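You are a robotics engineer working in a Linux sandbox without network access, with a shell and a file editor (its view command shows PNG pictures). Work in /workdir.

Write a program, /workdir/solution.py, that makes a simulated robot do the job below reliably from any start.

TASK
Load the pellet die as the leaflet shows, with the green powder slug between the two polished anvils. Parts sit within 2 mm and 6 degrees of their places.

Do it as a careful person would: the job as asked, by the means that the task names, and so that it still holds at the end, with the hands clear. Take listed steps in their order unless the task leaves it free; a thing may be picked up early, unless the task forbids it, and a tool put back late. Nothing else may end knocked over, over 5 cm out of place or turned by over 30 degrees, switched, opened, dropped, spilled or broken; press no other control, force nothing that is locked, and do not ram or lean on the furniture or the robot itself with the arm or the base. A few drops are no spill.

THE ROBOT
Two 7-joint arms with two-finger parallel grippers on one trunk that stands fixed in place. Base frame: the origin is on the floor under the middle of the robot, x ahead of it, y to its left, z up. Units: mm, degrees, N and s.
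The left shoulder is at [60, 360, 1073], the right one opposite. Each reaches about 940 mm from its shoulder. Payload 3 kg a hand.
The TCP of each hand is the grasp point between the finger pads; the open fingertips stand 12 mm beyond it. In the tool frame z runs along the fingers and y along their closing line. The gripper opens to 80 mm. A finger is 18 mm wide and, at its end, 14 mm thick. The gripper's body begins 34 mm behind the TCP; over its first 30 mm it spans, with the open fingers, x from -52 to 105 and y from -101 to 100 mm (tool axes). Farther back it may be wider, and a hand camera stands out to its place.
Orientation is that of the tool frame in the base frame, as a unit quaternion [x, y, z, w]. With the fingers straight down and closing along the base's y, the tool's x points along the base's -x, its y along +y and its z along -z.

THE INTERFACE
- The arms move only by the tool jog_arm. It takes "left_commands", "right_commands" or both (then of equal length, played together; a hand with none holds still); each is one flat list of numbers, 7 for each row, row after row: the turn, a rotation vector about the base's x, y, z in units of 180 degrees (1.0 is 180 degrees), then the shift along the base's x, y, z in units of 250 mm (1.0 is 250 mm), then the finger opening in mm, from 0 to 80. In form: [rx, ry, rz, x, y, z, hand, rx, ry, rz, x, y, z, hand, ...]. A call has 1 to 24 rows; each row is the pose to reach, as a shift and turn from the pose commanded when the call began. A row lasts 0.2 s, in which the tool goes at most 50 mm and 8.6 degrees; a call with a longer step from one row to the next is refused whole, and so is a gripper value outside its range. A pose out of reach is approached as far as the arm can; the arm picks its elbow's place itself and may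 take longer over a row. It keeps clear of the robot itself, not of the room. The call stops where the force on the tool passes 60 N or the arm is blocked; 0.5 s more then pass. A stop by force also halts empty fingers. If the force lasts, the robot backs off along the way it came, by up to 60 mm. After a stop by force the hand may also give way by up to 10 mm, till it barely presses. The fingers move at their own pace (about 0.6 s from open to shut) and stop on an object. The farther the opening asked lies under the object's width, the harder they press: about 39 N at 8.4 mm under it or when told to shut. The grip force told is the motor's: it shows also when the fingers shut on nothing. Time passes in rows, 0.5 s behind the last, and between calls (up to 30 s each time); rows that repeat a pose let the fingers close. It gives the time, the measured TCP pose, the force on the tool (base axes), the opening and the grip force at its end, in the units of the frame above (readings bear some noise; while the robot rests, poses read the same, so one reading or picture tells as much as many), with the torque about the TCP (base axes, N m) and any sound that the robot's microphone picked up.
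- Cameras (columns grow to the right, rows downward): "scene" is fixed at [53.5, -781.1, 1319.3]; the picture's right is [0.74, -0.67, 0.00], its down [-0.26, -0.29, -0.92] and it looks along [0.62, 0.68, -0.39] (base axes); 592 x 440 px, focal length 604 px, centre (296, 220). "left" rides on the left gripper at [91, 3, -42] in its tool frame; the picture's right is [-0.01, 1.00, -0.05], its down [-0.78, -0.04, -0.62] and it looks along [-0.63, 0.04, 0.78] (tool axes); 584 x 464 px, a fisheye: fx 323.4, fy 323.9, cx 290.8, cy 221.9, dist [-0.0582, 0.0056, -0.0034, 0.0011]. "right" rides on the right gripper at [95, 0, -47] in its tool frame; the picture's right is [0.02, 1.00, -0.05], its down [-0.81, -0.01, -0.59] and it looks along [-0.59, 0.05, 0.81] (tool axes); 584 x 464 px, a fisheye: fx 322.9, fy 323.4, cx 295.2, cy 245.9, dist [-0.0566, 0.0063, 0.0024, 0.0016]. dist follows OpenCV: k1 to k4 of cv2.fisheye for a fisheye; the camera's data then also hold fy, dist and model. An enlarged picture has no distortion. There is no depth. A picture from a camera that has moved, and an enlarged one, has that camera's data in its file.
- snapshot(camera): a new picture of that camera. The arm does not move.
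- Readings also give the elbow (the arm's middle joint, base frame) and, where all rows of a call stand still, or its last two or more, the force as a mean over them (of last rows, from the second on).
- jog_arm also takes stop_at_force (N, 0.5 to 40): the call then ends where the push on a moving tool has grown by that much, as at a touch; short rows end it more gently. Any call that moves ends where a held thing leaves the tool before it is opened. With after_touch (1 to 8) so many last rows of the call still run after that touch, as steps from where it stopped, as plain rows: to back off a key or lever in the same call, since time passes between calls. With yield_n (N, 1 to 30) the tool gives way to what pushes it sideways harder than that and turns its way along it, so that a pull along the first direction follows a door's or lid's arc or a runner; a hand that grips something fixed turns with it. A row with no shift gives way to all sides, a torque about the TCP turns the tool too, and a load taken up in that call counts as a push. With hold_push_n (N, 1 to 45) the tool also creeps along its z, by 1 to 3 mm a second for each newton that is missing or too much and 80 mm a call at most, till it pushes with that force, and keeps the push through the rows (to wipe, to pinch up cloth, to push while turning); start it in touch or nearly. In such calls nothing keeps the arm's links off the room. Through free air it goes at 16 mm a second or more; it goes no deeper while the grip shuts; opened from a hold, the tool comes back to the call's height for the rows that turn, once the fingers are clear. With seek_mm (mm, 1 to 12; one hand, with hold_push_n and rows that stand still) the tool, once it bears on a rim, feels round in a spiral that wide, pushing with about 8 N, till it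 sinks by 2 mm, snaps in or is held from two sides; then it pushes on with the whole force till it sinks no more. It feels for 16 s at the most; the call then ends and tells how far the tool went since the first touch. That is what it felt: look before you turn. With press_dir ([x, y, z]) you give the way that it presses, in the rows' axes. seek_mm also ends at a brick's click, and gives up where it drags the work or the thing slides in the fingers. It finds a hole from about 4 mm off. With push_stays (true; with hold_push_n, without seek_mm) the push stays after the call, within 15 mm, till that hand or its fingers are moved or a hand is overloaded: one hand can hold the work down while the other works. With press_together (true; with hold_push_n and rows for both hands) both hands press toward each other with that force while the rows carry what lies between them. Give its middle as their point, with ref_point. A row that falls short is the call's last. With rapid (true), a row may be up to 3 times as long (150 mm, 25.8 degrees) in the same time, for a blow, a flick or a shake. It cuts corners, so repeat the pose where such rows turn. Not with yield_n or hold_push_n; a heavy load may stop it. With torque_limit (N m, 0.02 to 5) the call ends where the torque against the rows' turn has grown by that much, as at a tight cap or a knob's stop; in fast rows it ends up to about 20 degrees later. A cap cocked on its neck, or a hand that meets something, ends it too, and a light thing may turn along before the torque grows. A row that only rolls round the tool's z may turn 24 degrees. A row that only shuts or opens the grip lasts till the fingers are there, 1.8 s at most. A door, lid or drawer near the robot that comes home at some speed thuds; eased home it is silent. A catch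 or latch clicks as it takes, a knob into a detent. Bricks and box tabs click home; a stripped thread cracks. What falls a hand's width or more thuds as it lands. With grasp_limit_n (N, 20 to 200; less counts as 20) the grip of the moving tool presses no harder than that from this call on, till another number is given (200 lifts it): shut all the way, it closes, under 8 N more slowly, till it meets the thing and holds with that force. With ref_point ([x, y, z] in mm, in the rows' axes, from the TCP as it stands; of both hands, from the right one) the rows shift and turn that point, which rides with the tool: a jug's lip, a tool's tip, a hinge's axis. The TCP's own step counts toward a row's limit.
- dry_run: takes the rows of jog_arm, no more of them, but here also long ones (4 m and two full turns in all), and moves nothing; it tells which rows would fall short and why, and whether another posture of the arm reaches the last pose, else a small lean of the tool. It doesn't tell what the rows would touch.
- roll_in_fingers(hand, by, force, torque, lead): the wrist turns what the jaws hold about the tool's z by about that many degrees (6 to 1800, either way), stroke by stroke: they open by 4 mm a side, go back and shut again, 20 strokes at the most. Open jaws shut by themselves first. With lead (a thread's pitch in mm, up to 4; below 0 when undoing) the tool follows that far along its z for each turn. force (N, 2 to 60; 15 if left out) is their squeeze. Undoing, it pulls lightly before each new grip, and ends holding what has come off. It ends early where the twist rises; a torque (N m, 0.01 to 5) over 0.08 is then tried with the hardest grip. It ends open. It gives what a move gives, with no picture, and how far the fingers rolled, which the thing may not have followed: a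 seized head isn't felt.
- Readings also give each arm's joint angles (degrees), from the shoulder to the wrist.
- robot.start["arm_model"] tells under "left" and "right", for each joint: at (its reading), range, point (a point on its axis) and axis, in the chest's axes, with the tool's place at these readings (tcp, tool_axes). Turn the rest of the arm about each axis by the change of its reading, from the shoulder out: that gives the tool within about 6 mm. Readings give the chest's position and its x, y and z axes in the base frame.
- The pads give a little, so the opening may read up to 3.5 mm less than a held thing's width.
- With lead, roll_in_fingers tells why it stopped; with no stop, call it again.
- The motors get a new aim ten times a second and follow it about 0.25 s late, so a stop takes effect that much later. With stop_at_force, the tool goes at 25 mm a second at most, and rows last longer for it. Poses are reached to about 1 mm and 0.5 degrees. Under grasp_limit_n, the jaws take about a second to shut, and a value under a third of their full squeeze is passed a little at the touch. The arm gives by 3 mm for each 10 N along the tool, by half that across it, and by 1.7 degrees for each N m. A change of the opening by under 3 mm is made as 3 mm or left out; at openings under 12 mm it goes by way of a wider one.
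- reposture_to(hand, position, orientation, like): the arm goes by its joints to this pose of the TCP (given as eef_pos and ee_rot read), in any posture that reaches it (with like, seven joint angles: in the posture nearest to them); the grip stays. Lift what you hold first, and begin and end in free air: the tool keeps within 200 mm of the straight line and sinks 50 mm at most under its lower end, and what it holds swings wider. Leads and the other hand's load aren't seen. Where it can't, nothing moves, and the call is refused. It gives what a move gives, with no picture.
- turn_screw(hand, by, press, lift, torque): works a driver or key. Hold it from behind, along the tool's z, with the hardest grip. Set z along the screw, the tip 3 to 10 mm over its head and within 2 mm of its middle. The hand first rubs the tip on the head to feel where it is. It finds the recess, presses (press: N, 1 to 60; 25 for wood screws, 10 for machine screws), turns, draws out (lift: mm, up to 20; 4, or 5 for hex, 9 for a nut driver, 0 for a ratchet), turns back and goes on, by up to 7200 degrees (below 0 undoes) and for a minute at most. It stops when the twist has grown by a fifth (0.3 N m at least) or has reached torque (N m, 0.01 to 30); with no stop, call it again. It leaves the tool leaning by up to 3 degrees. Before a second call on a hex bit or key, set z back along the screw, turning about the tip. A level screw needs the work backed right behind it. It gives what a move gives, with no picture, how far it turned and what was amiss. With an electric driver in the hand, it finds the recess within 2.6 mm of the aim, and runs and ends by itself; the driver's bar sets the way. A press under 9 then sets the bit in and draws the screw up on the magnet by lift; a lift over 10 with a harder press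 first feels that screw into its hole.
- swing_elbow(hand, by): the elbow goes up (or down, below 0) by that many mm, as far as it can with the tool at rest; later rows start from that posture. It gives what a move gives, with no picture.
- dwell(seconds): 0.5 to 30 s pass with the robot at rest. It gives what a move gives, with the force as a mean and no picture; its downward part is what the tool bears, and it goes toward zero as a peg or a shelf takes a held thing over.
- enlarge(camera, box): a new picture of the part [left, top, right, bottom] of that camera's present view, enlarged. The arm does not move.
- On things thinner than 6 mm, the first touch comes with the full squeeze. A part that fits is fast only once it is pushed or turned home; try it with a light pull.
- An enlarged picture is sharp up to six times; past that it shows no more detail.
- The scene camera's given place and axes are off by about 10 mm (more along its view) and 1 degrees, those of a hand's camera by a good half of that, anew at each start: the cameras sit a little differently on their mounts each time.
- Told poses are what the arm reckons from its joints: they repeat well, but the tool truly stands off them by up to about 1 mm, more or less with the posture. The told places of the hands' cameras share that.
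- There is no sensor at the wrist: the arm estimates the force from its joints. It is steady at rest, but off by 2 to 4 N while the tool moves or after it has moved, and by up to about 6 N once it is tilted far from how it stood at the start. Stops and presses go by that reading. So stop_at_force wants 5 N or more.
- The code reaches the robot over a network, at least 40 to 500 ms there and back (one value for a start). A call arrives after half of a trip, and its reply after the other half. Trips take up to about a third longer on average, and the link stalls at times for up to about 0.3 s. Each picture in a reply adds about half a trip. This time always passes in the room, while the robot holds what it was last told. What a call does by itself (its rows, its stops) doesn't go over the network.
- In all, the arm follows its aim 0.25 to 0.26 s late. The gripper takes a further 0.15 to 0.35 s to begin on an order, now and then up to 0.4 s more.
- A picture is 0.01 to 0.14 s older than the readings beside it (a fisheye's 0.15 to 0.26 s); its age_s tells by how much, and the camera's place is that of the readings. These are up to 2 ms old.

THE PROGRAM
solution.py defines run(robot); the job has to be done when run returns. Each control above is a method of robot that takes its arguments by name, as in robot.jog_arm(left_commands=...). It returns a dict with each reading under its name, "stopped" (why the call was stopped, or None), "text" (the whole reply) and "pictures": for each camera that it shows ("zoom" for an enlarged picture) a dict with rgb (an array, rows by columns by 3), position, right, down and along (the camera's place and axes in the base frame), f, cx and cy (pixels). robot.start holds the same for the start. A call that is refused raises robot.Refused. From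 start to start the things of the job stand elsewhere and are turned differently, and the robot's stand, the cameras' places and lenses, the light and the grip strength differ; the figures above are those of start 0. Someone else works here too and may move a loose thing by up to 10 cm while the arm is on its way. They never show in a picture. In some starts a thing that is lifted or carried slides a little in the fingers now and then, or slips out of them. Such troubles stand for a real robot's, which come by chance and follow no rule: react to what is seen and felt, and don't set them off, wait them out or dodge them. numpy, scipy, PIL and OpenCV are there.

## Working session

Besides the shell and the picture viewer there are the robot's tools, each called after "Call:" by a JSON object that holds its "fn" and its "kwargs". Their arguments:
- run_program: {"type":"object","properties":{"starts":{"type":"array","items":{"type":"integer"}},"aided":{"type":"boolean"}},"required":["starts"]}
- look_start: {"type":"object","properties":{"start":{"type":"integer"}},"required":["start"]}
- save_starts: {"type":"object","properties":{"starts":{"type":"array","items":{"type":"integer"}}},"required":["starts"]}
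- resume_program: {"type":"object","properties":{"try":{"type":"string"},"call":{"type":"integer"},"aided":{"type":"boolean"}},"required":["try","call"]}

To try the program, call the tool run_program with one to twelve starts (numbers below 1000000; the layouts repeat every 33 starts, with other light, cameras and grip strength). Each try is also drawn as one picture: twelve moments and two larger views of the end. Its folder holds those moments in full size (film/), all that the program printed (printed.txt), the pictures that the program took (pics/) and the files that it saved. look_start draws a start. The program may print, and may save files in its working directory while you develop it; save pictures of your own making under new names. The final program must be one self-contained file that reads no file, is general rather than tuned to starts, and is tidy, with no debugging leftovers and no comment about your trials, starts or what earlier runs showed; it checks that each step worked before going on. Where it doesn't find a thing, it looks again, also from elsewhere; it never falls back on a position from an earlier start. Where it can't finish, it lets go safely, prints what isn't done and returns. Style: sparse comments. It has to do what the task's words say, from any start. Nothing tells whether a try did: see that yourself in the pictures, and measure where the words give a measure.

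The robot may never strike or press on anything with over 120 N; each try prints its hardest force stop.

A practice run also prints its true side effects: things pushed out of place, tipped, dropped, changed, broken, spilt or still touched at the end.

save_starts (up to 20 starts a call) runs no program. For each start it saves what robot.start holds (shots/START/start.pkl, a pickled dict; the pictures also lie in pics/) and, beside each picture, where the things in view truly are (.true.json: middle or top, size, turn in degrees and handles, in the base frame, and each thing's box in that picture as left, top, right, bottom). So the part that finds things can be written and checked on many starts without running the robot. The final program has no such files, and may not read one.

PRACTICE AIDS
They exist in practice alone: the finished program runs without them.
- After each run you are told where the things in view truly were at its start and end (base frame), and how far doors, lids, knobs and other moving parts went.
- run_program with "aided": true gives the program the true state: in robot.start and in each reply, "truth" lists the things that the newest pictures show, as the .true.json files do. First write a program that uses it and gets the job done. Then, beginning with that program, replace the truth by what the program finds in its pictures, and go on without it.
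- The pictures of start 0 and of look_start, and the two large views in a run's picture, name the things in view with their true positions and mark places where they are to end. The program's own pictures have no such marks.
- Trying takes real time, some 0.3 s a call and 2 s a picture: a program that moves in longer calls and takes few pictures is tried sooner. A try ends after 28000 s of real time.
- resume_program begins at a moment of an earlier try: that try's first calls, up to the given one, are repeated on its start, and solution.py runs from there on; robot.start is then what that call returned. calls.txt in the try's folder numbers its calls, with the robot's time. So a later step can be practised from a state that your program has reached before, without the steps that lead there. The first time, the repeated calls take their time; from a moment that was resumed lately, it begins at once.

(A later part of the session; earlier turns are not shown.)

Call:
{"fn": "run_program", "kwargs": {"starts": [0,7,12], "aided": true}}

```text
start 0: the program ran to its end; ended at 303 s after 250 calls; force stops 0; side effects: the hand isn't clear of die seal; picture: runs/038_start0/film.png
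truly, at the start (base frame, mm): die foot middle [674.0, -72.0, 864.0], turned -161.0 degrees; large seal ring middle [661.0, 263.0, 869.0], turned -4.0 degrees; polished anvil middle [629.0, 105.0, 866.0], turned -113.0 degrees; die barrel middle [762.0, 256.0, 881.0], turned 99.0 degrees; green powder slug middle [667.0, 59.0, 864.0], turned -169.0 degrees; polished anvil middle [728.0, 99.0, 866.0], turned -60.0 degrees; long plunger middle [716.0, 31.0, 882.0], turned -51.0 degrees; small seal ring middle [658.0, 180.0, 869.0], turned -7.0 degrees; die leaflet middle [686.0, -392.0, 982.0], turned -90.0 degrees; die parts board middle [700.0, 147.0, 860.0], turned -92.0 degrees; balance power switch middle [907.0, 251.0, 895.0], turned to -7.0 degrees (shut -7.0, open 7.0); balance tare button middle [909.0, 122.0, 896.0], slid to -0.0 (shut 0.0, open 3.0); chalk suspension tube middle [875.0, -228.0, 902.0], turned -90.0 degrees; chalk suspension tube middle [876.0, -305.0, 902.0], turned -90.0 degrees; hot plate stirrer speed dial middle [896.0, -123.0, 902.0], turned to 101.3 degrees (shut 0.0, open 240.0)
truly, at the end (base frame, mm): die foot middle [674.0, -72.0, 864.0], turned -161.0 degrees; large seal ring middle [663.0, 256.0, 870.0], turned -8.0 degrees; polished anvil middle [627.0, 107.0, 866.0], turned -114.0 degrees; die barrel middle [761.0, 257.0, 881.0], turned 98.0 degrees; green powder slug middle [665.0, 60.0, 864.0], turned -169.0 degrees; polished anvil middle [727.0, 100.0, 866.0], turned -60.0 degrees; long plunger middle [713.0, 32.0, 882.0], turned -52.0 degrees; small seal ring middle [656.0, 183.0, 869.0], turned -5.0 degrees; die parts board middle [698.0, 150.0, 860.0], turned -93.0 degrees; balance power switch middle [907.0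, 251.0, 895.0], turned to -7.0 degrees (shut -7.0, open 7.0); balance tare button middle [909.0, 122.0, 896.0], slid to -0.0 (shut 0.0, open 3.0); main bench first top drawer middle [773.0, 40.0, 677.0], slid to 0.0 (shut 0.0, open 370.0); glass rod middle [839.0, -45.0, 853.0], turned -90.0 degrees; balance middle [1002.0, 186.0, 883.0], turned -90.0 degrees; hot plate stirrer heat dial middle [895.0, -26.0, 902.0], turned to 200.2 degrees (shut 0.0, open 240.0); balance pan middle [1041.0, 187.0, 927.0], slid to -0.0 (shut -1.0, open 6.0)
truly, parts that move: balance power switch turns from -7 (shut) to 7 (open) degrees: -7 at the start, -7 to -7 on the way, -7 at the end; balance tare button slides from 0 (shut) to 3 (open) mm: -0 at the start, -0 to -0 on the way, -0 at the end; hot plate stirrer speed dial turns from 0 (shut) to 240 (open) degrees: 101.3 at the start, 101.3 to 101.3 on the way, 101.3 at the end; hot plate stirrer heat dial turns from 0 (shut) to 240 (open) degrees: 200.2 at the start, 200.2 to 200.2 on the way, 200.2 at the end; hot plate stirrer power switch turns from -7 (shut) to 7 (open) degrees: -7 at the start, -7 to -7 on the way, -7 at the end; balance pan slides from -1 (shut) to 6 (open) mm: -0 at the start, -0 to -0 on the way, -0 at the end; main bench first top drawer slides from 0 (shut) to 370 (open) mm: 0 at the start, 0 to 0 on the way, 0 at the end

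start 7: the program ran to its end; ended at 333 s after 275 calls; force stops 0; side effects: the hand isn't clear of die seal; picture: runs/038_start7/film.png
truly, at the start (base frame, mm): die foot middle [740.0, -5.0, 874.0], turned 79.0 degrees; large seal ring middle [757.0, 339.0, 881.0], turned 168.0 degrees; polished anvil middle [723.0, 167.0, 878.0], turned -103.0 degrees; die barrel middle [829.0, 342.0, 893.0], turned -18.0 degrees; green powder slug middle [720.0, 93.0, 876.0], turned 24.0 degrees; polished anvil middle [809.0, 149.0, 878.0], turned -62.0 degrees; long plunger middle [807.0, 108.0, 894.0], turned 166.0 degrees; small seal ring middle [743.0, 255.0, 881.0], turned 171.0 degrees; die parts board middle [778.0, 217.0, 871.0], turned -99.0 degrees; balance power switch middle [947.0, 358.0, 910.0], turned to -7.0 degrees (shut -7.0, open 7.0); balance tare button middle [964.0, 216.0, 911.0], slid to -0.0 (shut 0.0, open 3.0); die leaflet middle [820.0, -295.0, 992.0], turned -86.0 degrees; hot plate stirrer heat dial middle [973.0, 75.0, 912.0], turned to 63.9 degrees (shut 0.0, open 240.0); glass rod middle [918.0, 51.0, 863.0], turned -84.0 degrees
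truly, at the end (base frame, mm): die foot middle [740.0, -5.0, 874.0], turned 79.0 degrees; large seal ring middle [758.0, 343.0, 883.0], turned 173.0 degrees; polished anvil middle [726.0, 169.0, 878.0], turned -102.0 degrees; die barrel middle [831.0, 343.0, 893.0], turned -18.0 degrees; green powder slug middle [723.0, 95.0, 876.0], turned 24.0 degrees; polished anvil middle [811.0, 152.0, 878.0], turned -62.0 degrees; long plunger middle [809.0, 111.0, 894.0], turned 166.0 degrees; small seal ring middle [745.0, 258.0, 881.0], turned 172.0 degrees; die parts board middle [780.0, 221.0, 871.0], turned -99.0 degrees; balance power switch middle [947.0, 358.0, 910.0], turned to -7.0 degrees (shut -7.0, open 7.0); balance tare button middle [964.0, 216.0, 911.0], slid to -0.0 (shut 0.0, open 3.0); balance middle [1059.0, 297.0, 897.0], turned -84.0 degrees; main bench first top drawer middle [845.0, 129.0, 687.0], slid to 0.0 (shut 0.0, open 370.0); glass rod middle [918.0, 51.0, 863.0], turned -84.0 degrees; hot plate stirrer heat dial middle [973.0, 75.0, 912.0], turned to 63.9 degrees (shut 0.0, open 240.0); balance pan middle [1101.0, 301.0, 946.0], slid to 0.0 (shut -1.0, open 6.0)
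truly, parts that move: balance power switch turns from -7 (shut) to 7 (open) degrees: -7 at the start, -7 to -7 on the way, -7 at the end; balance tare button slides from 0 (shut) to 3 (open) mm: -0 at the start, -0 to -0 on the way, -0 at the end; hot plate stirrer heat dial turns from 0 (shut) to 240 (open) degrees: 63.9 at the start, 63.9 to 63.9 on the way, 63.9 at the end; hot plate stirrer power switch turns from -7 (shut) to 7 (open) degrees: -7 at the start, -7 to -7 on the way, -7 at the end; balance pan slides from -1 (shut) to 6 (open) mm: 0 at the start, 0 to 0 on the way, 0 at the end; hot plate stirrer speed dial turns from 0 (shut) to 240 (open) degrees: 93.3 at the start, 93.3 to 93.3 on the way, 93.3 at the end; main bench first top drawer slides from 0 (shut) to 370 (open) mm: 0 at the start, 0 to 0 on the way, 0 at the end

start 12: the program ran to its end; ended at 364 s after 245 calls; force stops 0; side effects: none; picture: runs/038_start12/film.png
truly, at the start (base frame, mm): die foot middle [739.0, -79.0, 864.0], turned -25.0 degrees; large seal ring middle [661.0, 260.0, 869.0], turned 172.0 degrees; polished anvil middle [729.0, 126.0, 866.0], turned 92.0 degrees; die barrel middle [744.0, 262.0, 882.0], turned -13.0 degrees; green powder slug middle [672.0, 119.0, 865.0], turned -49.0 degrees; polished anvil middle [677.0, 9.0, 866.0], turned -115.0 degrees; long plunger middle [776.0, 27.0, 883.0], turned 151.0 degrees; small seal ring middle [672.0, 178.0, 869.0], turned -169.0 degrees; die leaflet middle [756.0, -361.0, 982.0], turned -88.0 degrees; die parts board middle [712.0, 152.0, 860.0], turned -83.0 degrees; balance power switch middle [898.0, 289.0, 900.0], turned to -7.0 degrees (shut -7.0, open 7.0); chalk suspension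 tube middle [924.0, -274.0, 900.0], turned -85.0 degrees; chalk suspension tube middle [918.0, -201.0, 900.0], turned -85.0 degrees; settled oxide tube middle [931.0, -348.0, 900.0], turned -85.0 degrees; wax tube middle [935.0, -384.0, 900.0], turned -85.0 degrees; balance tare button middle [913.0, 148.0, 901.0], slid to -0.0 (shut 0.0, open 3.0)
truly, at the end (base frame, mm): die foot middle [739.0, -79.0, 864.0], turned -25.0 degrees; large seal ring middle [667.0, 239.0, 868.0], turned -179.0 degrees; polished anvil middle [733.0, 117.0, 866.0], turned 93.0 degrees; die barrel middle [746.0, 253.0, 882.0], turned -13.0 degrees; green powder slug middle [677.0, 109.0, 865.0], turned -48.0 degrees; polished anvil middle [682.0, 1.0, 867.0], turned -114.0 degrees; long plunger middle [781.0, 19.0, 883.0], turned 151.0 degrees; small seal ring middle [676.0, 167.0, 869.0], turned -168.0 degrees; die parts board middle [716.0, 141.0, 860.0], turned -82.0 degrees; balance power switch middle [898.0, 289.0, 900.0], turned to -7.0 degrees (shut -7.0, open 7.0); balance tare button middle [913.0, 148.0, 901.0], slid to -0.0 (shut 0.0, open 3.0); main bench first top drawer middle [793.0, 62.0, 677.0], slid to 0.0 (shut 0.0, open 370.0); glass rod middle [865.0, -17.0, 853.0], turned -85.0 degrees; balance middle [1008.0, 227.0, 887.0], turned -85.0 degrees; balance pan middle [1050.0, 231.0, 935.0], slid to 0.0 (shut -1.0, open 6.0); hot plate stirrer power switch middle [924.0, -42.0, 896.0], turned to -7.0 degrees (shut -7.0, open 7.0)
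truly, parts that move: balance power switch turns from -7 (shut) to 7 (open) degrees: -7 at the start, -7 to -7 on the way, -7 at the end; balance tare button slides from 0 (shut) to 3 (open) mm: -0 at the start, -0 to -0 on the way, -0 at the end; hot plate stirrer heat dial turns from 0 (shut) to 240 (open) degrees: 180.1 at the start, 180.1 to 180.1 on the way, 180.1 at the end; hot plate stirrer power switch turns from -7 (shut) to 7 (open) degrees: -7 at the start, -7 to -7 on the way, -7 at the end; hot plate stirrer speed dial turns from 0 (shut) to 240 (open) degrees: 70.2 at the start, 70.2 to 70.2 on the way, 70.2 at the end; balance pan slides from -1 (shut) to 6 (open) mm: 0 at the start, 0 to 0 on the way, 0 at the end; main bench first top drawer slides from 0 (shut) to 370 (open) mm: 0 at the start, 0 to 0 on the way, 0 at the end
```

```bash
cd /workdir; grep -h -E " X |Error" runs/038_start*/out.txt | cut -d' ' -f2- | cut -c1-190
```

```text
#13 X B tilt0 0 z 0.0 [45.4 1.3] 0.0 0.0 0.1 fell tilt 0 [-0.4 0.0]
#15 X B tilt0 0 z 0.4 [45.4 1.8] 0.0 0.0 0.1 fell tilt 0 [-0.4 0.0]
#17 X B tilt0 0 z 0.3 [45.1 0.9] 0.1 0.1 0.0 fell tilt 0 [-0.4 1.0]
#19 X B tilt0 0 z 0.1 [45.1 0.4] 0.2 0.0 0.1 fell tilt 0 [-0.4 1.0]
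#21 X A tilt0 0 z 0.2 [44.2 7.3] roll -6 0.7 0.1 0.0 0.1 0.1 fell tilt 1 [-0.4 1.0]
#23 X C tilt0 1 z 0.2 [44.5 4.7] at 5 4.7 4.9 5.2 5.0 HELD tilt 3 [-0.4 2.0]
#25 X A tilt0 1 z 0.5 [44.2 6.9] roll -8 0.6 0.1 0.0 0.1 0.1 fell tilt 2 [0.6 1.0]
#27 X C tilt0 2 z 0.5 [44.5 4.8] at 5 3.8 4.4 !0.2 0.0 fell tilt 2 [-1.4 2.0]
#29 X A tilt0 2 z 0.8 [44.2 7.4] roll -8 0.4 0.0 0.1 0.0 0.1 fell tilt 5 [-1.4 4.0]
#31 X C tilt0 2 z 2.0 [43.2 1.0] at 1 1.0 0.4 0.9 0.7 HELD tilt 4 [0.6 0.0]
#33 X A tilt0 8 z 2.3 [41.6 0.3] roll -2 0.1 0.0 0.0 0.1 0.1 fell tilt 10 [0.6 -1.0]
#36 X C tilt0 11 z 2.1 [42.9 0.3] at 1 0.0 0.0 0.0 0.1 fell tilt 11 [0.6 -3.0]
#13 X B tilt0 0 z 0.0 [45.0 2.0] 0.0 0.0 0.0 fell tilt 0 [-0.2 -0.3]
#15 X B tilt0 0 z 0.0 [45.3 1.0] 0.0 0.1 0.0 fell tilt 0 [-0.2 -0.3]
#17 X B tilt0 0 z -0.1 [45.0 1.0] 0.0 0.0 0.1 fell tilt 0 [-0.2 -0.3]
#19 X B tilt0 0 z -0.2 [45.3 0.9] 0.0 0.0 0.0 fell tilt 0 [-0.2 -0.3]
#21 X A tilt0 0 z -0.1 [44.4 20.9] roll -12 0.3 0.0 0.0 0.1 0.2 fell tilt 3 [-0.2 0.7]
#23 X C tilt0 3 z 1.0 [44.4 9.1] at 3 0.2 0.1 0.0 0.0 fell tilt 5 [0.8 -0.3]
#25 X A tilt0 5 z 1.7 [44.1 15.9] roll -4 0.3 0.1 0.0 0.0 0.0 fell tilt 6 [1.8 -1.3]
#27 X C tilt0 6 z 1.9 [42.6 0.0] at 1 0.0 0.1 0.0 0.1 fell tilt 20 [3.8 -6.3]
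#30 X A tilt0 21 z -0.1 [42.0 1.5] roll -2 1.6 0.1 0.1 0.2 0.0 fell tilt 20 [4.8 -12.3]
#33 X C tilt0 20 z -0.2 [42.9 1.8] at 1 0.9 0.1 0.1 0.1 fell tilt 20 [4.8 -16.3]
#36 X A tilt0 20 z -0.3 [42.0 1.4] roll -2 1.9 0.0 0.1 0.1 0.1 fell tilt 20 [5.8 -21.3]
#13 X B tilt0 0 z 0.0 [44.5 2.4] !0.2 0.0 0.1 fell tilt 0 [0.1 1.0]
#15 X B tilt0 0 z 0.0 [44.2 0.6] 0.0 0.0 0.0 fell tilt 0 [0.1 1.0]
#17 X B tilt0 0 z -0.1 [44.5 0.5] 0.0 0.1 0.1 fell tilt 0 [0.1 0.0]
#19 X B tilt0 0 z 0.1 [44.2 1.6] 0.1 0.1 0.0 fell tilt 0 [0.1 1.0]
#21 X A tilt0 0 z 0.1 [43.4 15.4] roll -6 0.8 0.0 0.1 0.1 0.0 fell tilt 2 [0.1 2.0]
#23 X C tilt0 2 z 0.2 [43.7 10.9] at 5 11.4 10.8 11.4 11.0 HELD tilt 2 [0.1 2.0]
#25 X A tilt0 4 z 1.3 [43.4 14.4] roll -12 13.4 !0.0 0.1 0.1 0.1 fell tilt 4 [0.1 1.0]
#27 X C tilt0 2 z 1.7 [42.0 1.1] at 1 1.0 0.0 0.1 0.0 fell tilt 4 [1.1 1.0]
#29 X A tilt0 2 z 2.2 [41.2 1.5] roll -4 1.0 0.0 0.2 0.1 0.1 fell tilt 1 [1.1 2.0]
#31 X C tilt0 1 z 2.1 [42.0 1.9] at 1 1.6 1.6 1.1 1.3 HELD tilt 3 [-1.9 1.0]
#33 X A tilt0 7 z 2.1 [43.7 14.6] roll -10 0.0 0.0 0.0 0.1 0.1 fell tilt 5 [1.1 4.0]
#35 X C tilt0 5 z 1.3 [42.0 0.4] at 1 0.6 0.0 0.0 0.0 fell tilt 6 [1.1 6.0]
```

```bash
cd /workdir; wc -l dev/src/*.py; cat dev/src/a_head.py dev/src/c_arm.py
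```

```text
  143 dev/src/a_head.py
  211 dev/src/b_vision.py
  215 dev/src/c_arm.py
  265 dev/src/d_bench.py
  580 dev/src/e_job.py
   40 dev/src/shim.py
 1454 total
"""Loads the pellet die: large ring, anvil, barrel, slug, anvil, plunger, small ring.

A hand pose is [x, y, z, yaw, lean, roll]: yaw is the bearing of the camera's side and lean raises
that side. A part pose is the middle of its underside and its tilts about the base's x and y.
"""
import contextlib
import functools
import itertools
from collections import namedtuple

import cv2
import numpy as np
from scipy.optimize import least_squares
from scipy.spatial.transform import Rotation

UP = np.array([0., 0., 1.])
RISE = np.array([0., 0., 1., 0., 0., 0.])


def pin(radius, height, chamfer):
    return [(0, 0), (radius - chamfer, 0), (radius, chamfer), (radius, height - chamfer),
            (radius - chamfer, height), (0, height)]


def ring(inner, outer):
    return [(inner + 1.4, 0), (outer - 1.5, 0), (outer, 1.45), (outer, 3.55),
            (outer - 1.5, 5), (inner + 1.4, 5), (inner, 3.6), (inner, 1.4)]


# Outlines as (radius, height) at nominal size; their common scale is measured.
PROFILES = {
    'foot': [(0, 0), (39, 0), (40, 1), (40, 19), (39, 20), (17, 20), (17, 25.4), (16.5, 26), (17, 26.5),
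             (17, 30.5), (16.5, 31), (11.15, 31), (10.2, 30.1), (10.2, 26.9), (11.1, 26), (0, 26)],
    'small ring': ring(10.25, 17),
    'slug': pin(9.6, 12, .8),
    'barrel': [(17.5, 0), (24.6, 0), (25, .4), (25, 6), (24.6, 6.4), (25, 6.8), (25, 47.5), (24.5, 48),
               (11.4, 48), (10.25, 46.8), (10.25, 6), (17.5, 6)],
    'large ring': ring(17.25, 24),
    'plunger': pin(9.95, 50, 1.2),
    'anvil': pin(9.95, 16, .85),
}
RADIUS = {name: max(r for r, _ in profile) for name, profile in PROFILES.items()}
HEIGHT = {name: max(z for _, z in profile) for name, profile in PROFILES.items()}
COLOUR = {'small ring': 'red', 'slug': 'green', 'large ring': 'dark'}
RINGS = ('large ring', 'small ring')
RING_WALL = 6.75

# Heights of the part's underside over the foot's: when looked at, at first touch, when let go and
# when seated. tips is the height of the fingertips over the part's underside.
Step = namedtuple('Step', 'name hover entry release seat tips')
STEPS = (
    Step('large ring', 58, 31, 28.8, 20, 1.6),
    Step('anvil', 56, 31, 26.3, 25.9, 7),
    Step('barrel', 92, 42, 24.4, 24.2, 28),
    Step('slug', 96, 72.2, 68.7, 41.4, 4.8),
    Step('anvil', 96, 72.2, 66, 53.2, 7.6),
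    Step('plunger', 100, 72.2, 69, 68.7, 30),
    Step('small ring', 136, 118.7, 84, 72.3, .6),
)

BENCH_GUESS = 850
BOARD_SIZE = np.array([300., 150.])
BOARD_THICKNESS = 10
PEDESTAL_HEIGHT = 8
POST_HEIGHT = 12
LEAFLET_DEPTH = 193
LEAFLET_TOP = np.array([186., 0., 265.])

# Straight edges of one shut finger, in tool axes.
FINGER_EDGES = np.array([
    [(8.48, 9.54, 10.9), (8.92, 9.38, -5.5)], [(9.2, 8.06, -5.84), (-9.2, 8.06, -5.84)],
    [(8.82, 14.24, 9.19), (8.65, 14.42, -5.31)], [(8.78, 15.59, -5.63), (10.43, 25.41, -22.85)],
    [(-9.2, 8.06, -5.84), (-10.41, 17.18, -21.75)], [(7.03, -.09, 11.09), (6.32, 14.05, 11.69)],
    [(-8.72, 0, -5.36), (-8.92, 9.38, -5.5)], [(8.72, 0, -5.36), (8.92, 9.38, -5.5)]])
# Boxes (low corner, high corner) in tool axes, mirrored in y.
FINGER_BOXES = np.array([
    [(-9, 0, 4), (9, 16, 12)], [(-9, 0, -6), (9, 19, 4)], [(-10.5, 0, -34), (10.5, 26.5, -6)]])
HAND_BOXES = np.array([
    [(-32, -104, -100), (32, 104, -34)], [(-53, -18, -87), (-30, 18, -43)],
    [(70, -24, -66), (112, 24, -23)], [(30, -14, -112), (95, 14, -50)],
    [(-46, -46, -160), (46, 46, -100)], [(0, -85, -145), (85, 85, -110)]], float)
# The wrist's boxes have their x toward the shoulder.
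WRIST_BOXES = np.array([[(-52, -55, -265), (150, 55, -150)], [(35, -125, -265), (260, 125, -155)]], float)
WRIST_BACK, WRIST_ASIDE, ARM_LENGTH = 207, 88, 719
LEANS = (0, -8, 10, -15, 18, 25, 32)


class Setback(Exception):
    """A step went wrong in a way that a new look and a new try may mend."""


def unit(vectors):
    return vectors / np.maximum(np.linalg.norm(vectors, axis=-1, keepdims=True), 1e-9)


def heading(degrees):
    angle = np.radians(degrees)
    return np.stack([np.cos(angle), np.sin(angle), 0 * angle], -1)


def bearing(vectors):
    return np.degrees(np.arctan2(vectors[..., 1], vectors[..., 0]))


def wrapped(degrees, period=360):
    return (degrees + period / 2) % period - period / 2


def circle(radius, height, count):
    return radius * heading(np.arange(count) * 360 / count) + height * UP


def grid(spans, step):
    axes = [step * np.arange(-int(span / step), int(span / step) + 1) for span in spans]
    return np.stack(np.meshgrid(*axes, indexing='ij'), -1).reshape(-1, len(spans))


def corners(box):
    return np.array(list(itertools.product(*np.transpose(box))))


def orientation(poses):
    angles = np.asarray(poses)[..., 3:] * [1, -1, 1] + [0, 0, 180]
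    turns = Rotation.from_euler('ZYX', angles.reshape(-1, 3), degrees=True)
    return turns.as_matrix().reshape(angles.shape + (3,))


def attitude(pose):
    return cv2.Rodrigues(np.radians([pose[3], pose[4], 0.]))[0]


def upright(position):
    return np.r_[position[:3], 0., 0.]


def tilt(pose):
    return np.hypot(pose[3], pose[4])


def downhill(pose):
    return unit(np.array([pose[4], -pose[3], 0.]))


class Arm:
    def __init__(self, robot, side):
        self.robot, self.side, self.readings = robot, side, dict(robot.start)
        self.mount, self.calibrated = np.zeros(6), False
        self.opening = round(self.width)
        self.pose = np.array([0, 0, 0, 180., 0, 0])
        self.pose = self.measured()
        self.lens = robot.start['pictures'].get(side) or robot.snapshot(camera=side)['pictures'][side]
        self.lens_pose = self.pose.copy()

        model = robot.start['arm_model'][side]
        self.shoulder = np.add(model['point'][0], robot.start['chest position'])
        twist = (bearing(np.array(model['tool_axes'][0])) - bearing(np.subtract(model['tcp'], model['point'][0]))) % 360
        ends = twist + np.sign(model['axis'][6][2]) * (np.array(model['range'][6]) - model['at'][6])
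        self.twists = np.arange(ends.min() + 12, ends.max() - 11, 8)
        self.rest = np.r_[self.shoulder + [300, 40 * np.sign(self.shoulder[1]), 130], 180, 0, 0]

    @property
    def width(self):
        return self.readings[self.side + '_grip_width']

    @property
    def squeeze(self):
        return self.readings[self.side + '_finger_force']

    @property
    def joints(self):
        return self.readings[self.side + '_joint angles']

    def measured(self):
        angles = Rotation.from_quat(self.readings[self.side + '_ee_rot']).as_euler('ZYX', degrees=True)
        angles = self.pose[3:] + wrapped(angles * [1, -1, 1] - [0, 0, 180] - self.pose[3:])
        return np.r_[self.readings[self.side + '_eef_pos'], angles]

    def from_tool(self, points):
        pose = self.measured()
        return pose[:3] + np.asarray(points) @ orientation(pose).T

    def follow(self, poses, opening=None, **limits):
        """Plays the poses as rows and returns why they were stopped, if they were."""
        if opening is not None:
            self.opening = int(np.clip(round(opening), 0, 80))
        for start in range(0, len(poses), 24):
            part = np.array(poses[start:start + 24])
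            turns = Rotation.from_matrix(orientation(part) @ orientation(self.pose).T).as_rotvec() / np.pi
            rows = np.c_[turns, (part[:, :3] - self.pose[:3]) / 250, np.full(len(part), self.opening)]
            reply = self.robot.jog_arm(**{self.side + '_commands': rows.ravel().tolist()}, **limits)
            self.readings.update(reply)
            self.pose = part[len(part) // 2]
            reached, why = self.measured(), reply['stopped']
            if not why and 'out of reach' in reply['text'] and abs(reached - part[-1]).max() > 2:
                why = 'out of reach'
            self.pose = reached if why or 'seek_mm' in limits else part[-1]
            if why:
                #D say('STOP', why, reached, 'aim', part[-1], reply[self.side + '_ft_force'], self.width, self.squeeze, np.array(self.joints))
                return why
        return None

    def move(self, pose, speed=40, opening=None, rest=0, **limits):
        return self.follow([*path([self.pose, pose], speed)] + [pose] * rest, opening, **limits)

    def grip(self, opening, gently=False):
        self.follow([self.pose] * (6 if gently else 3), opening, grasp_limit_n=20 if gently else 200)

    def unwind(self):
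        """Brings an elbow that has drifted aside back up; for use in free air only."""
        if abs(self.joints[2]) > 25:
            #D say('unwind', np.array(self.joints))
            like = [*self.robot.start[self.side + '_joint angles'][:3], self.joints[3], 0, *self.joints[5:]]
            turn = Rotation.from_matrix(orientation(self.pose)).as_quat()
            with contextlib.suppress(self.robot.Refused):
                self.readings.update(self.robot.reposture_to(
                    hand=self.side, position=self.pose[:3].tolist(), orientation=turn.tolist(), like=like))
                self.pose = self.measured()
            #D say('unwound', np.array(self.joints))

    def settle(self, pose, speed=15):
        """Goes to a pose in free air and takes out what the arm is off by."""
        for _ in range(3):
            if self.move(pose, speed, rest=1):
                continue
            miss = self.measured() - pose
            off = abs(miss) > .7
            if not off.any():
                return
            #D say('settle miss', miss)
            if abs(miss).max() > 12:
                break
            self.pose = pose + off * np.r_[np.round(miss[:3]), miss[3:]]
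        if abs(self.measured() - pose).max() > 1.5:
            self.pose = self.measured()
            raise Setback('the hand did not get to its place')

    def camera(self, poses):
        """Where the camera's eye and axes would be at these poses."""
        eye, axes = mounted(self.lens, self.mount)
        turn = orientation(poses) @ orientation(self.lens_pose).T
        return poses[..., :3] + turn @ (eye - self.lens_pose[:3]), turn @ axes

    def enlarge(self, point, radius):
        eye, axes = self.camera(self.measured())
        rows, columns = self.lens['rgb'].shape[:2]
        half = min(self.lens['f'] * np.arctan(radius / np.linalg.norm(point - eye)), rows / 2 - 1)
        x, y = np.clip(fisheye(self.lens, (point - eye) @ axes), half, [columns - half, rows - half])
        reply = self.robot.enlarge(camera=self.side, box=[int(v) for v in (x - half, y - half, x + half, y + half)])
        self.readings.update(reply)
        picture = reply['pictures']['zoom']
        centre = np.array([picture['cx'], picture['cy']]) - .5
        return View(picture['rgb'], *mounted(picture, self.mount), picture['f'], centre), picture

    def hide_hand(self, view):
        for box, side in itertools.product(FINGER_BOXES, (-1, 1)):
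            view.hide(self.from_tool((corners(box) + [0, self.width / 2, 0]) * [1, side, 1]))
        view.hide(self.from_tool(corners([(-32, -104, -36), (18, 104, -34)])))
        #D record(self, view)
        return view

    def zoom(self, point, radius):
        return self.hide_hand(self.enlarge(point[:3], radius)[0])

    def top_view(self, size=900, focal=290):
        """The whole fisheye picture, redrawn as if the camera looked straight down."""
        reply = self.robot.snapshot(camera=self.side)
        self.readings.update(reply)
        picture = reply['pictures'][self.side]
        eye, axes = mounted(picture, self.mount)
        down = np.diag([1., -1., -1.])
        rays = np.dstack([*np.meshgrid(*[np.arange(size) - size / 2] * 2), np.full((size, size), focal)])
        rays = rays @ down @ axes
        pixels = fisheye(picture, rays) - .5
        view = View(View.sample(picture['rgb'], pixels), eye, down, focal, np.full(2, size / 2))
        inside = (pixels > 3).all(2) & (pixels < np.array(picture['rgb'].shape[1::-1]) - 4).all(2)
        view.clear &= inside & (unit(rays)[..., 2] > .6)
        return self.hide_hand(view)

    def finger_edges(self):
        starts, spans = FINGER_EDGES[:, :1], FINGER_EDGES[:, 1:] - FINGER_EDGES[:, :1]
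        points = (starts + np.linspace(.12, .88, 12)[:, None] * spans).reshape(-1, 3) + [0, self.width / 2, 0]
        tangents = np.repeat(unit(spans[:, 0]), 12, 0)
        points, tangents = (np.r_[half, half * [1, -1, 1]] for half in (points, tangents))
        return self.from_tool(points), tangents @ orientation(self.measured()).T

    def calibrate(self):
        """Finds how the camera really sits on the hand from pictures of the fingers."""
        self.mount = np.zeros(6)
        self.grip(24)
        view, _ = self.enlarge(self.from_tool([0, 0, -6]), 70)
        points, tangents = self.finger_edges()
        for spans, step, blur in (((20, 20, 27), 1.5, 3), ((2, 2, 5), .4, 1.5)):
            shifts = self.mount[:3] + grid(spans, step)
            self.mount[:3] = shifts[view.match(points[::2], tangents[::2], -shifts @ view.axes.T, blur)[0].argmax()]
        shots = [(*self.enlarge(self.from_tool([0, 0, -5]), 38), points, tangents)]
        self.grip(80)
        shots += [(*self.enlarge(self.from_tool([3, y, -4]), 22), *self.finger_edges()) for y in (-51, 51)]

        def errors(mount):
            gaps = []
            for (view, picture, points, _), (_, found, edge, normals) in zip(shots, snaps):
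                view.eye, view.axes = mounted(picture, mount)
                gaps.append(((view.project(points[found]) - edge) * normals).sum(1))
            return np.r_[np.concatenate(gaps), mount[3:]]
        for reach in (14, 8, 4, 2.5, 2.5):
            snaps = [view.snap(points, tangents, reach) for view, _, points, tangents in shots]
            self.mount = least_squares(errors, self.mount, loss='cauchy', f_scale=reach / 4).x
            close = abs(errors(self.mount)) < 1
        self.calibrated = close.sum() > .45 * sum(snap[0].sum() for snap in snaps)
        #D say('mount', self.side, self.mount, close.sum() / sum(snap[0].sum() for snap in snaps))

    def spare_reach(self, poses):
        """How much farther the arm could stretch; negative where a pose is out of reach."""
        along = orientation(poses)[..., 2]
        span = poses[..., :3] - WRIST_BACK * along - self.shoulder
        axial = (span * along).sum(-1)
        radial = np.linalg.norm(span - axial[..., None] * along, axis=-1)
        twist = poses[..., 3] - bearing(poses[..., :3] - self.shoulder)
        turnable = (twist > self.twists[0] - 6) & (twist < self.twists[-1] + 6)
        return np.where(turnable, ARM_LENGTH - np.hypot(axial, radial - WRIST_ASIDE), -1)

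    def clearance(self, poses, opening, obstacles):
        """At each pose, the least gap between the hand and the obstacles (x, y, z, radius)."""
        turns = orientation(poses)
        along = turns[..., 2]
        sideways = unit(np.cross(along, self.shoulder - poses[:, :3]))
        wrist = np.stack([np.cross(sideways, along), sideways, along], -1)
        offsets = (obstacles[:, :3] - poses[:, None, :3]).astype(np.float32)
        gaps = np.inf
        for axes, boxes in ((turns, np.r_[FINGER_BOXES + [0, opening / 2, 0], HAND_BOXES]), (wrist, WRIST_BOXES)):
            x, y, z = np.ascontiguousarray(np.moveaxis(offsets @ axes.astype(np.float32), -1, 0))
            for low, high in boxes.astype(np.float32):
                outside = sum((v - np.clip(v, a, b)) ** 2 for v, a, b in zip((x, abs(y), z), low, high))
                gaps = np.minimum(gaps, outside)
        return (np.sqrt(gaps) - obstacles[:, 3]).min(1, initial=99)


def path(waypoints, speed):
    """Poses along the waypoints, at most speed (mm) and 8 degrees apart."""
    poses = []
    for start, end in zip(waypoints, waypoints[1:]):
        count = np.ceil(max(np.linalg.norm(end[:3] - start[:3]) / speed, np.linalg.norm(end[3:] - start[3:]) / 8))
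        poses.extend(np.linspace(start, end, int(count) + 1)[1:])
    return np.array(poses or waypoints[-1:])


class Grip(namedtuple('Grip', 'lean tips width aside')):
    """A way to hold a part: the fingers' lowest corner is `tips` over its underside, `aside` of its axis."""

    def pose(self, part_pose, yaw):
        yaw = np.asarray(yaw, float)
        cos, sin = np.cos(np.radians(self.lean)), np.sin(np.radians(self.lean))
        pad = np.clip(-self.lean / (8 if self.tips > 3 else 3), -5, 5)
        held = part_pose[:3] + (self.aside * heading(yaw - 90) + 2.5 * UP) @ attitude(part_pose).T
        tcp = held - (pad * cos + 9 * sin) * heading(yaw) + (self.tips - 2.5 + 12 * cos + 8.5 * abs(sin)) * UP
        return np.concatenate([tcp, np.stack([yaw, 0 * yaw + self.lean, 0 * yaw], -1)], -1)
```

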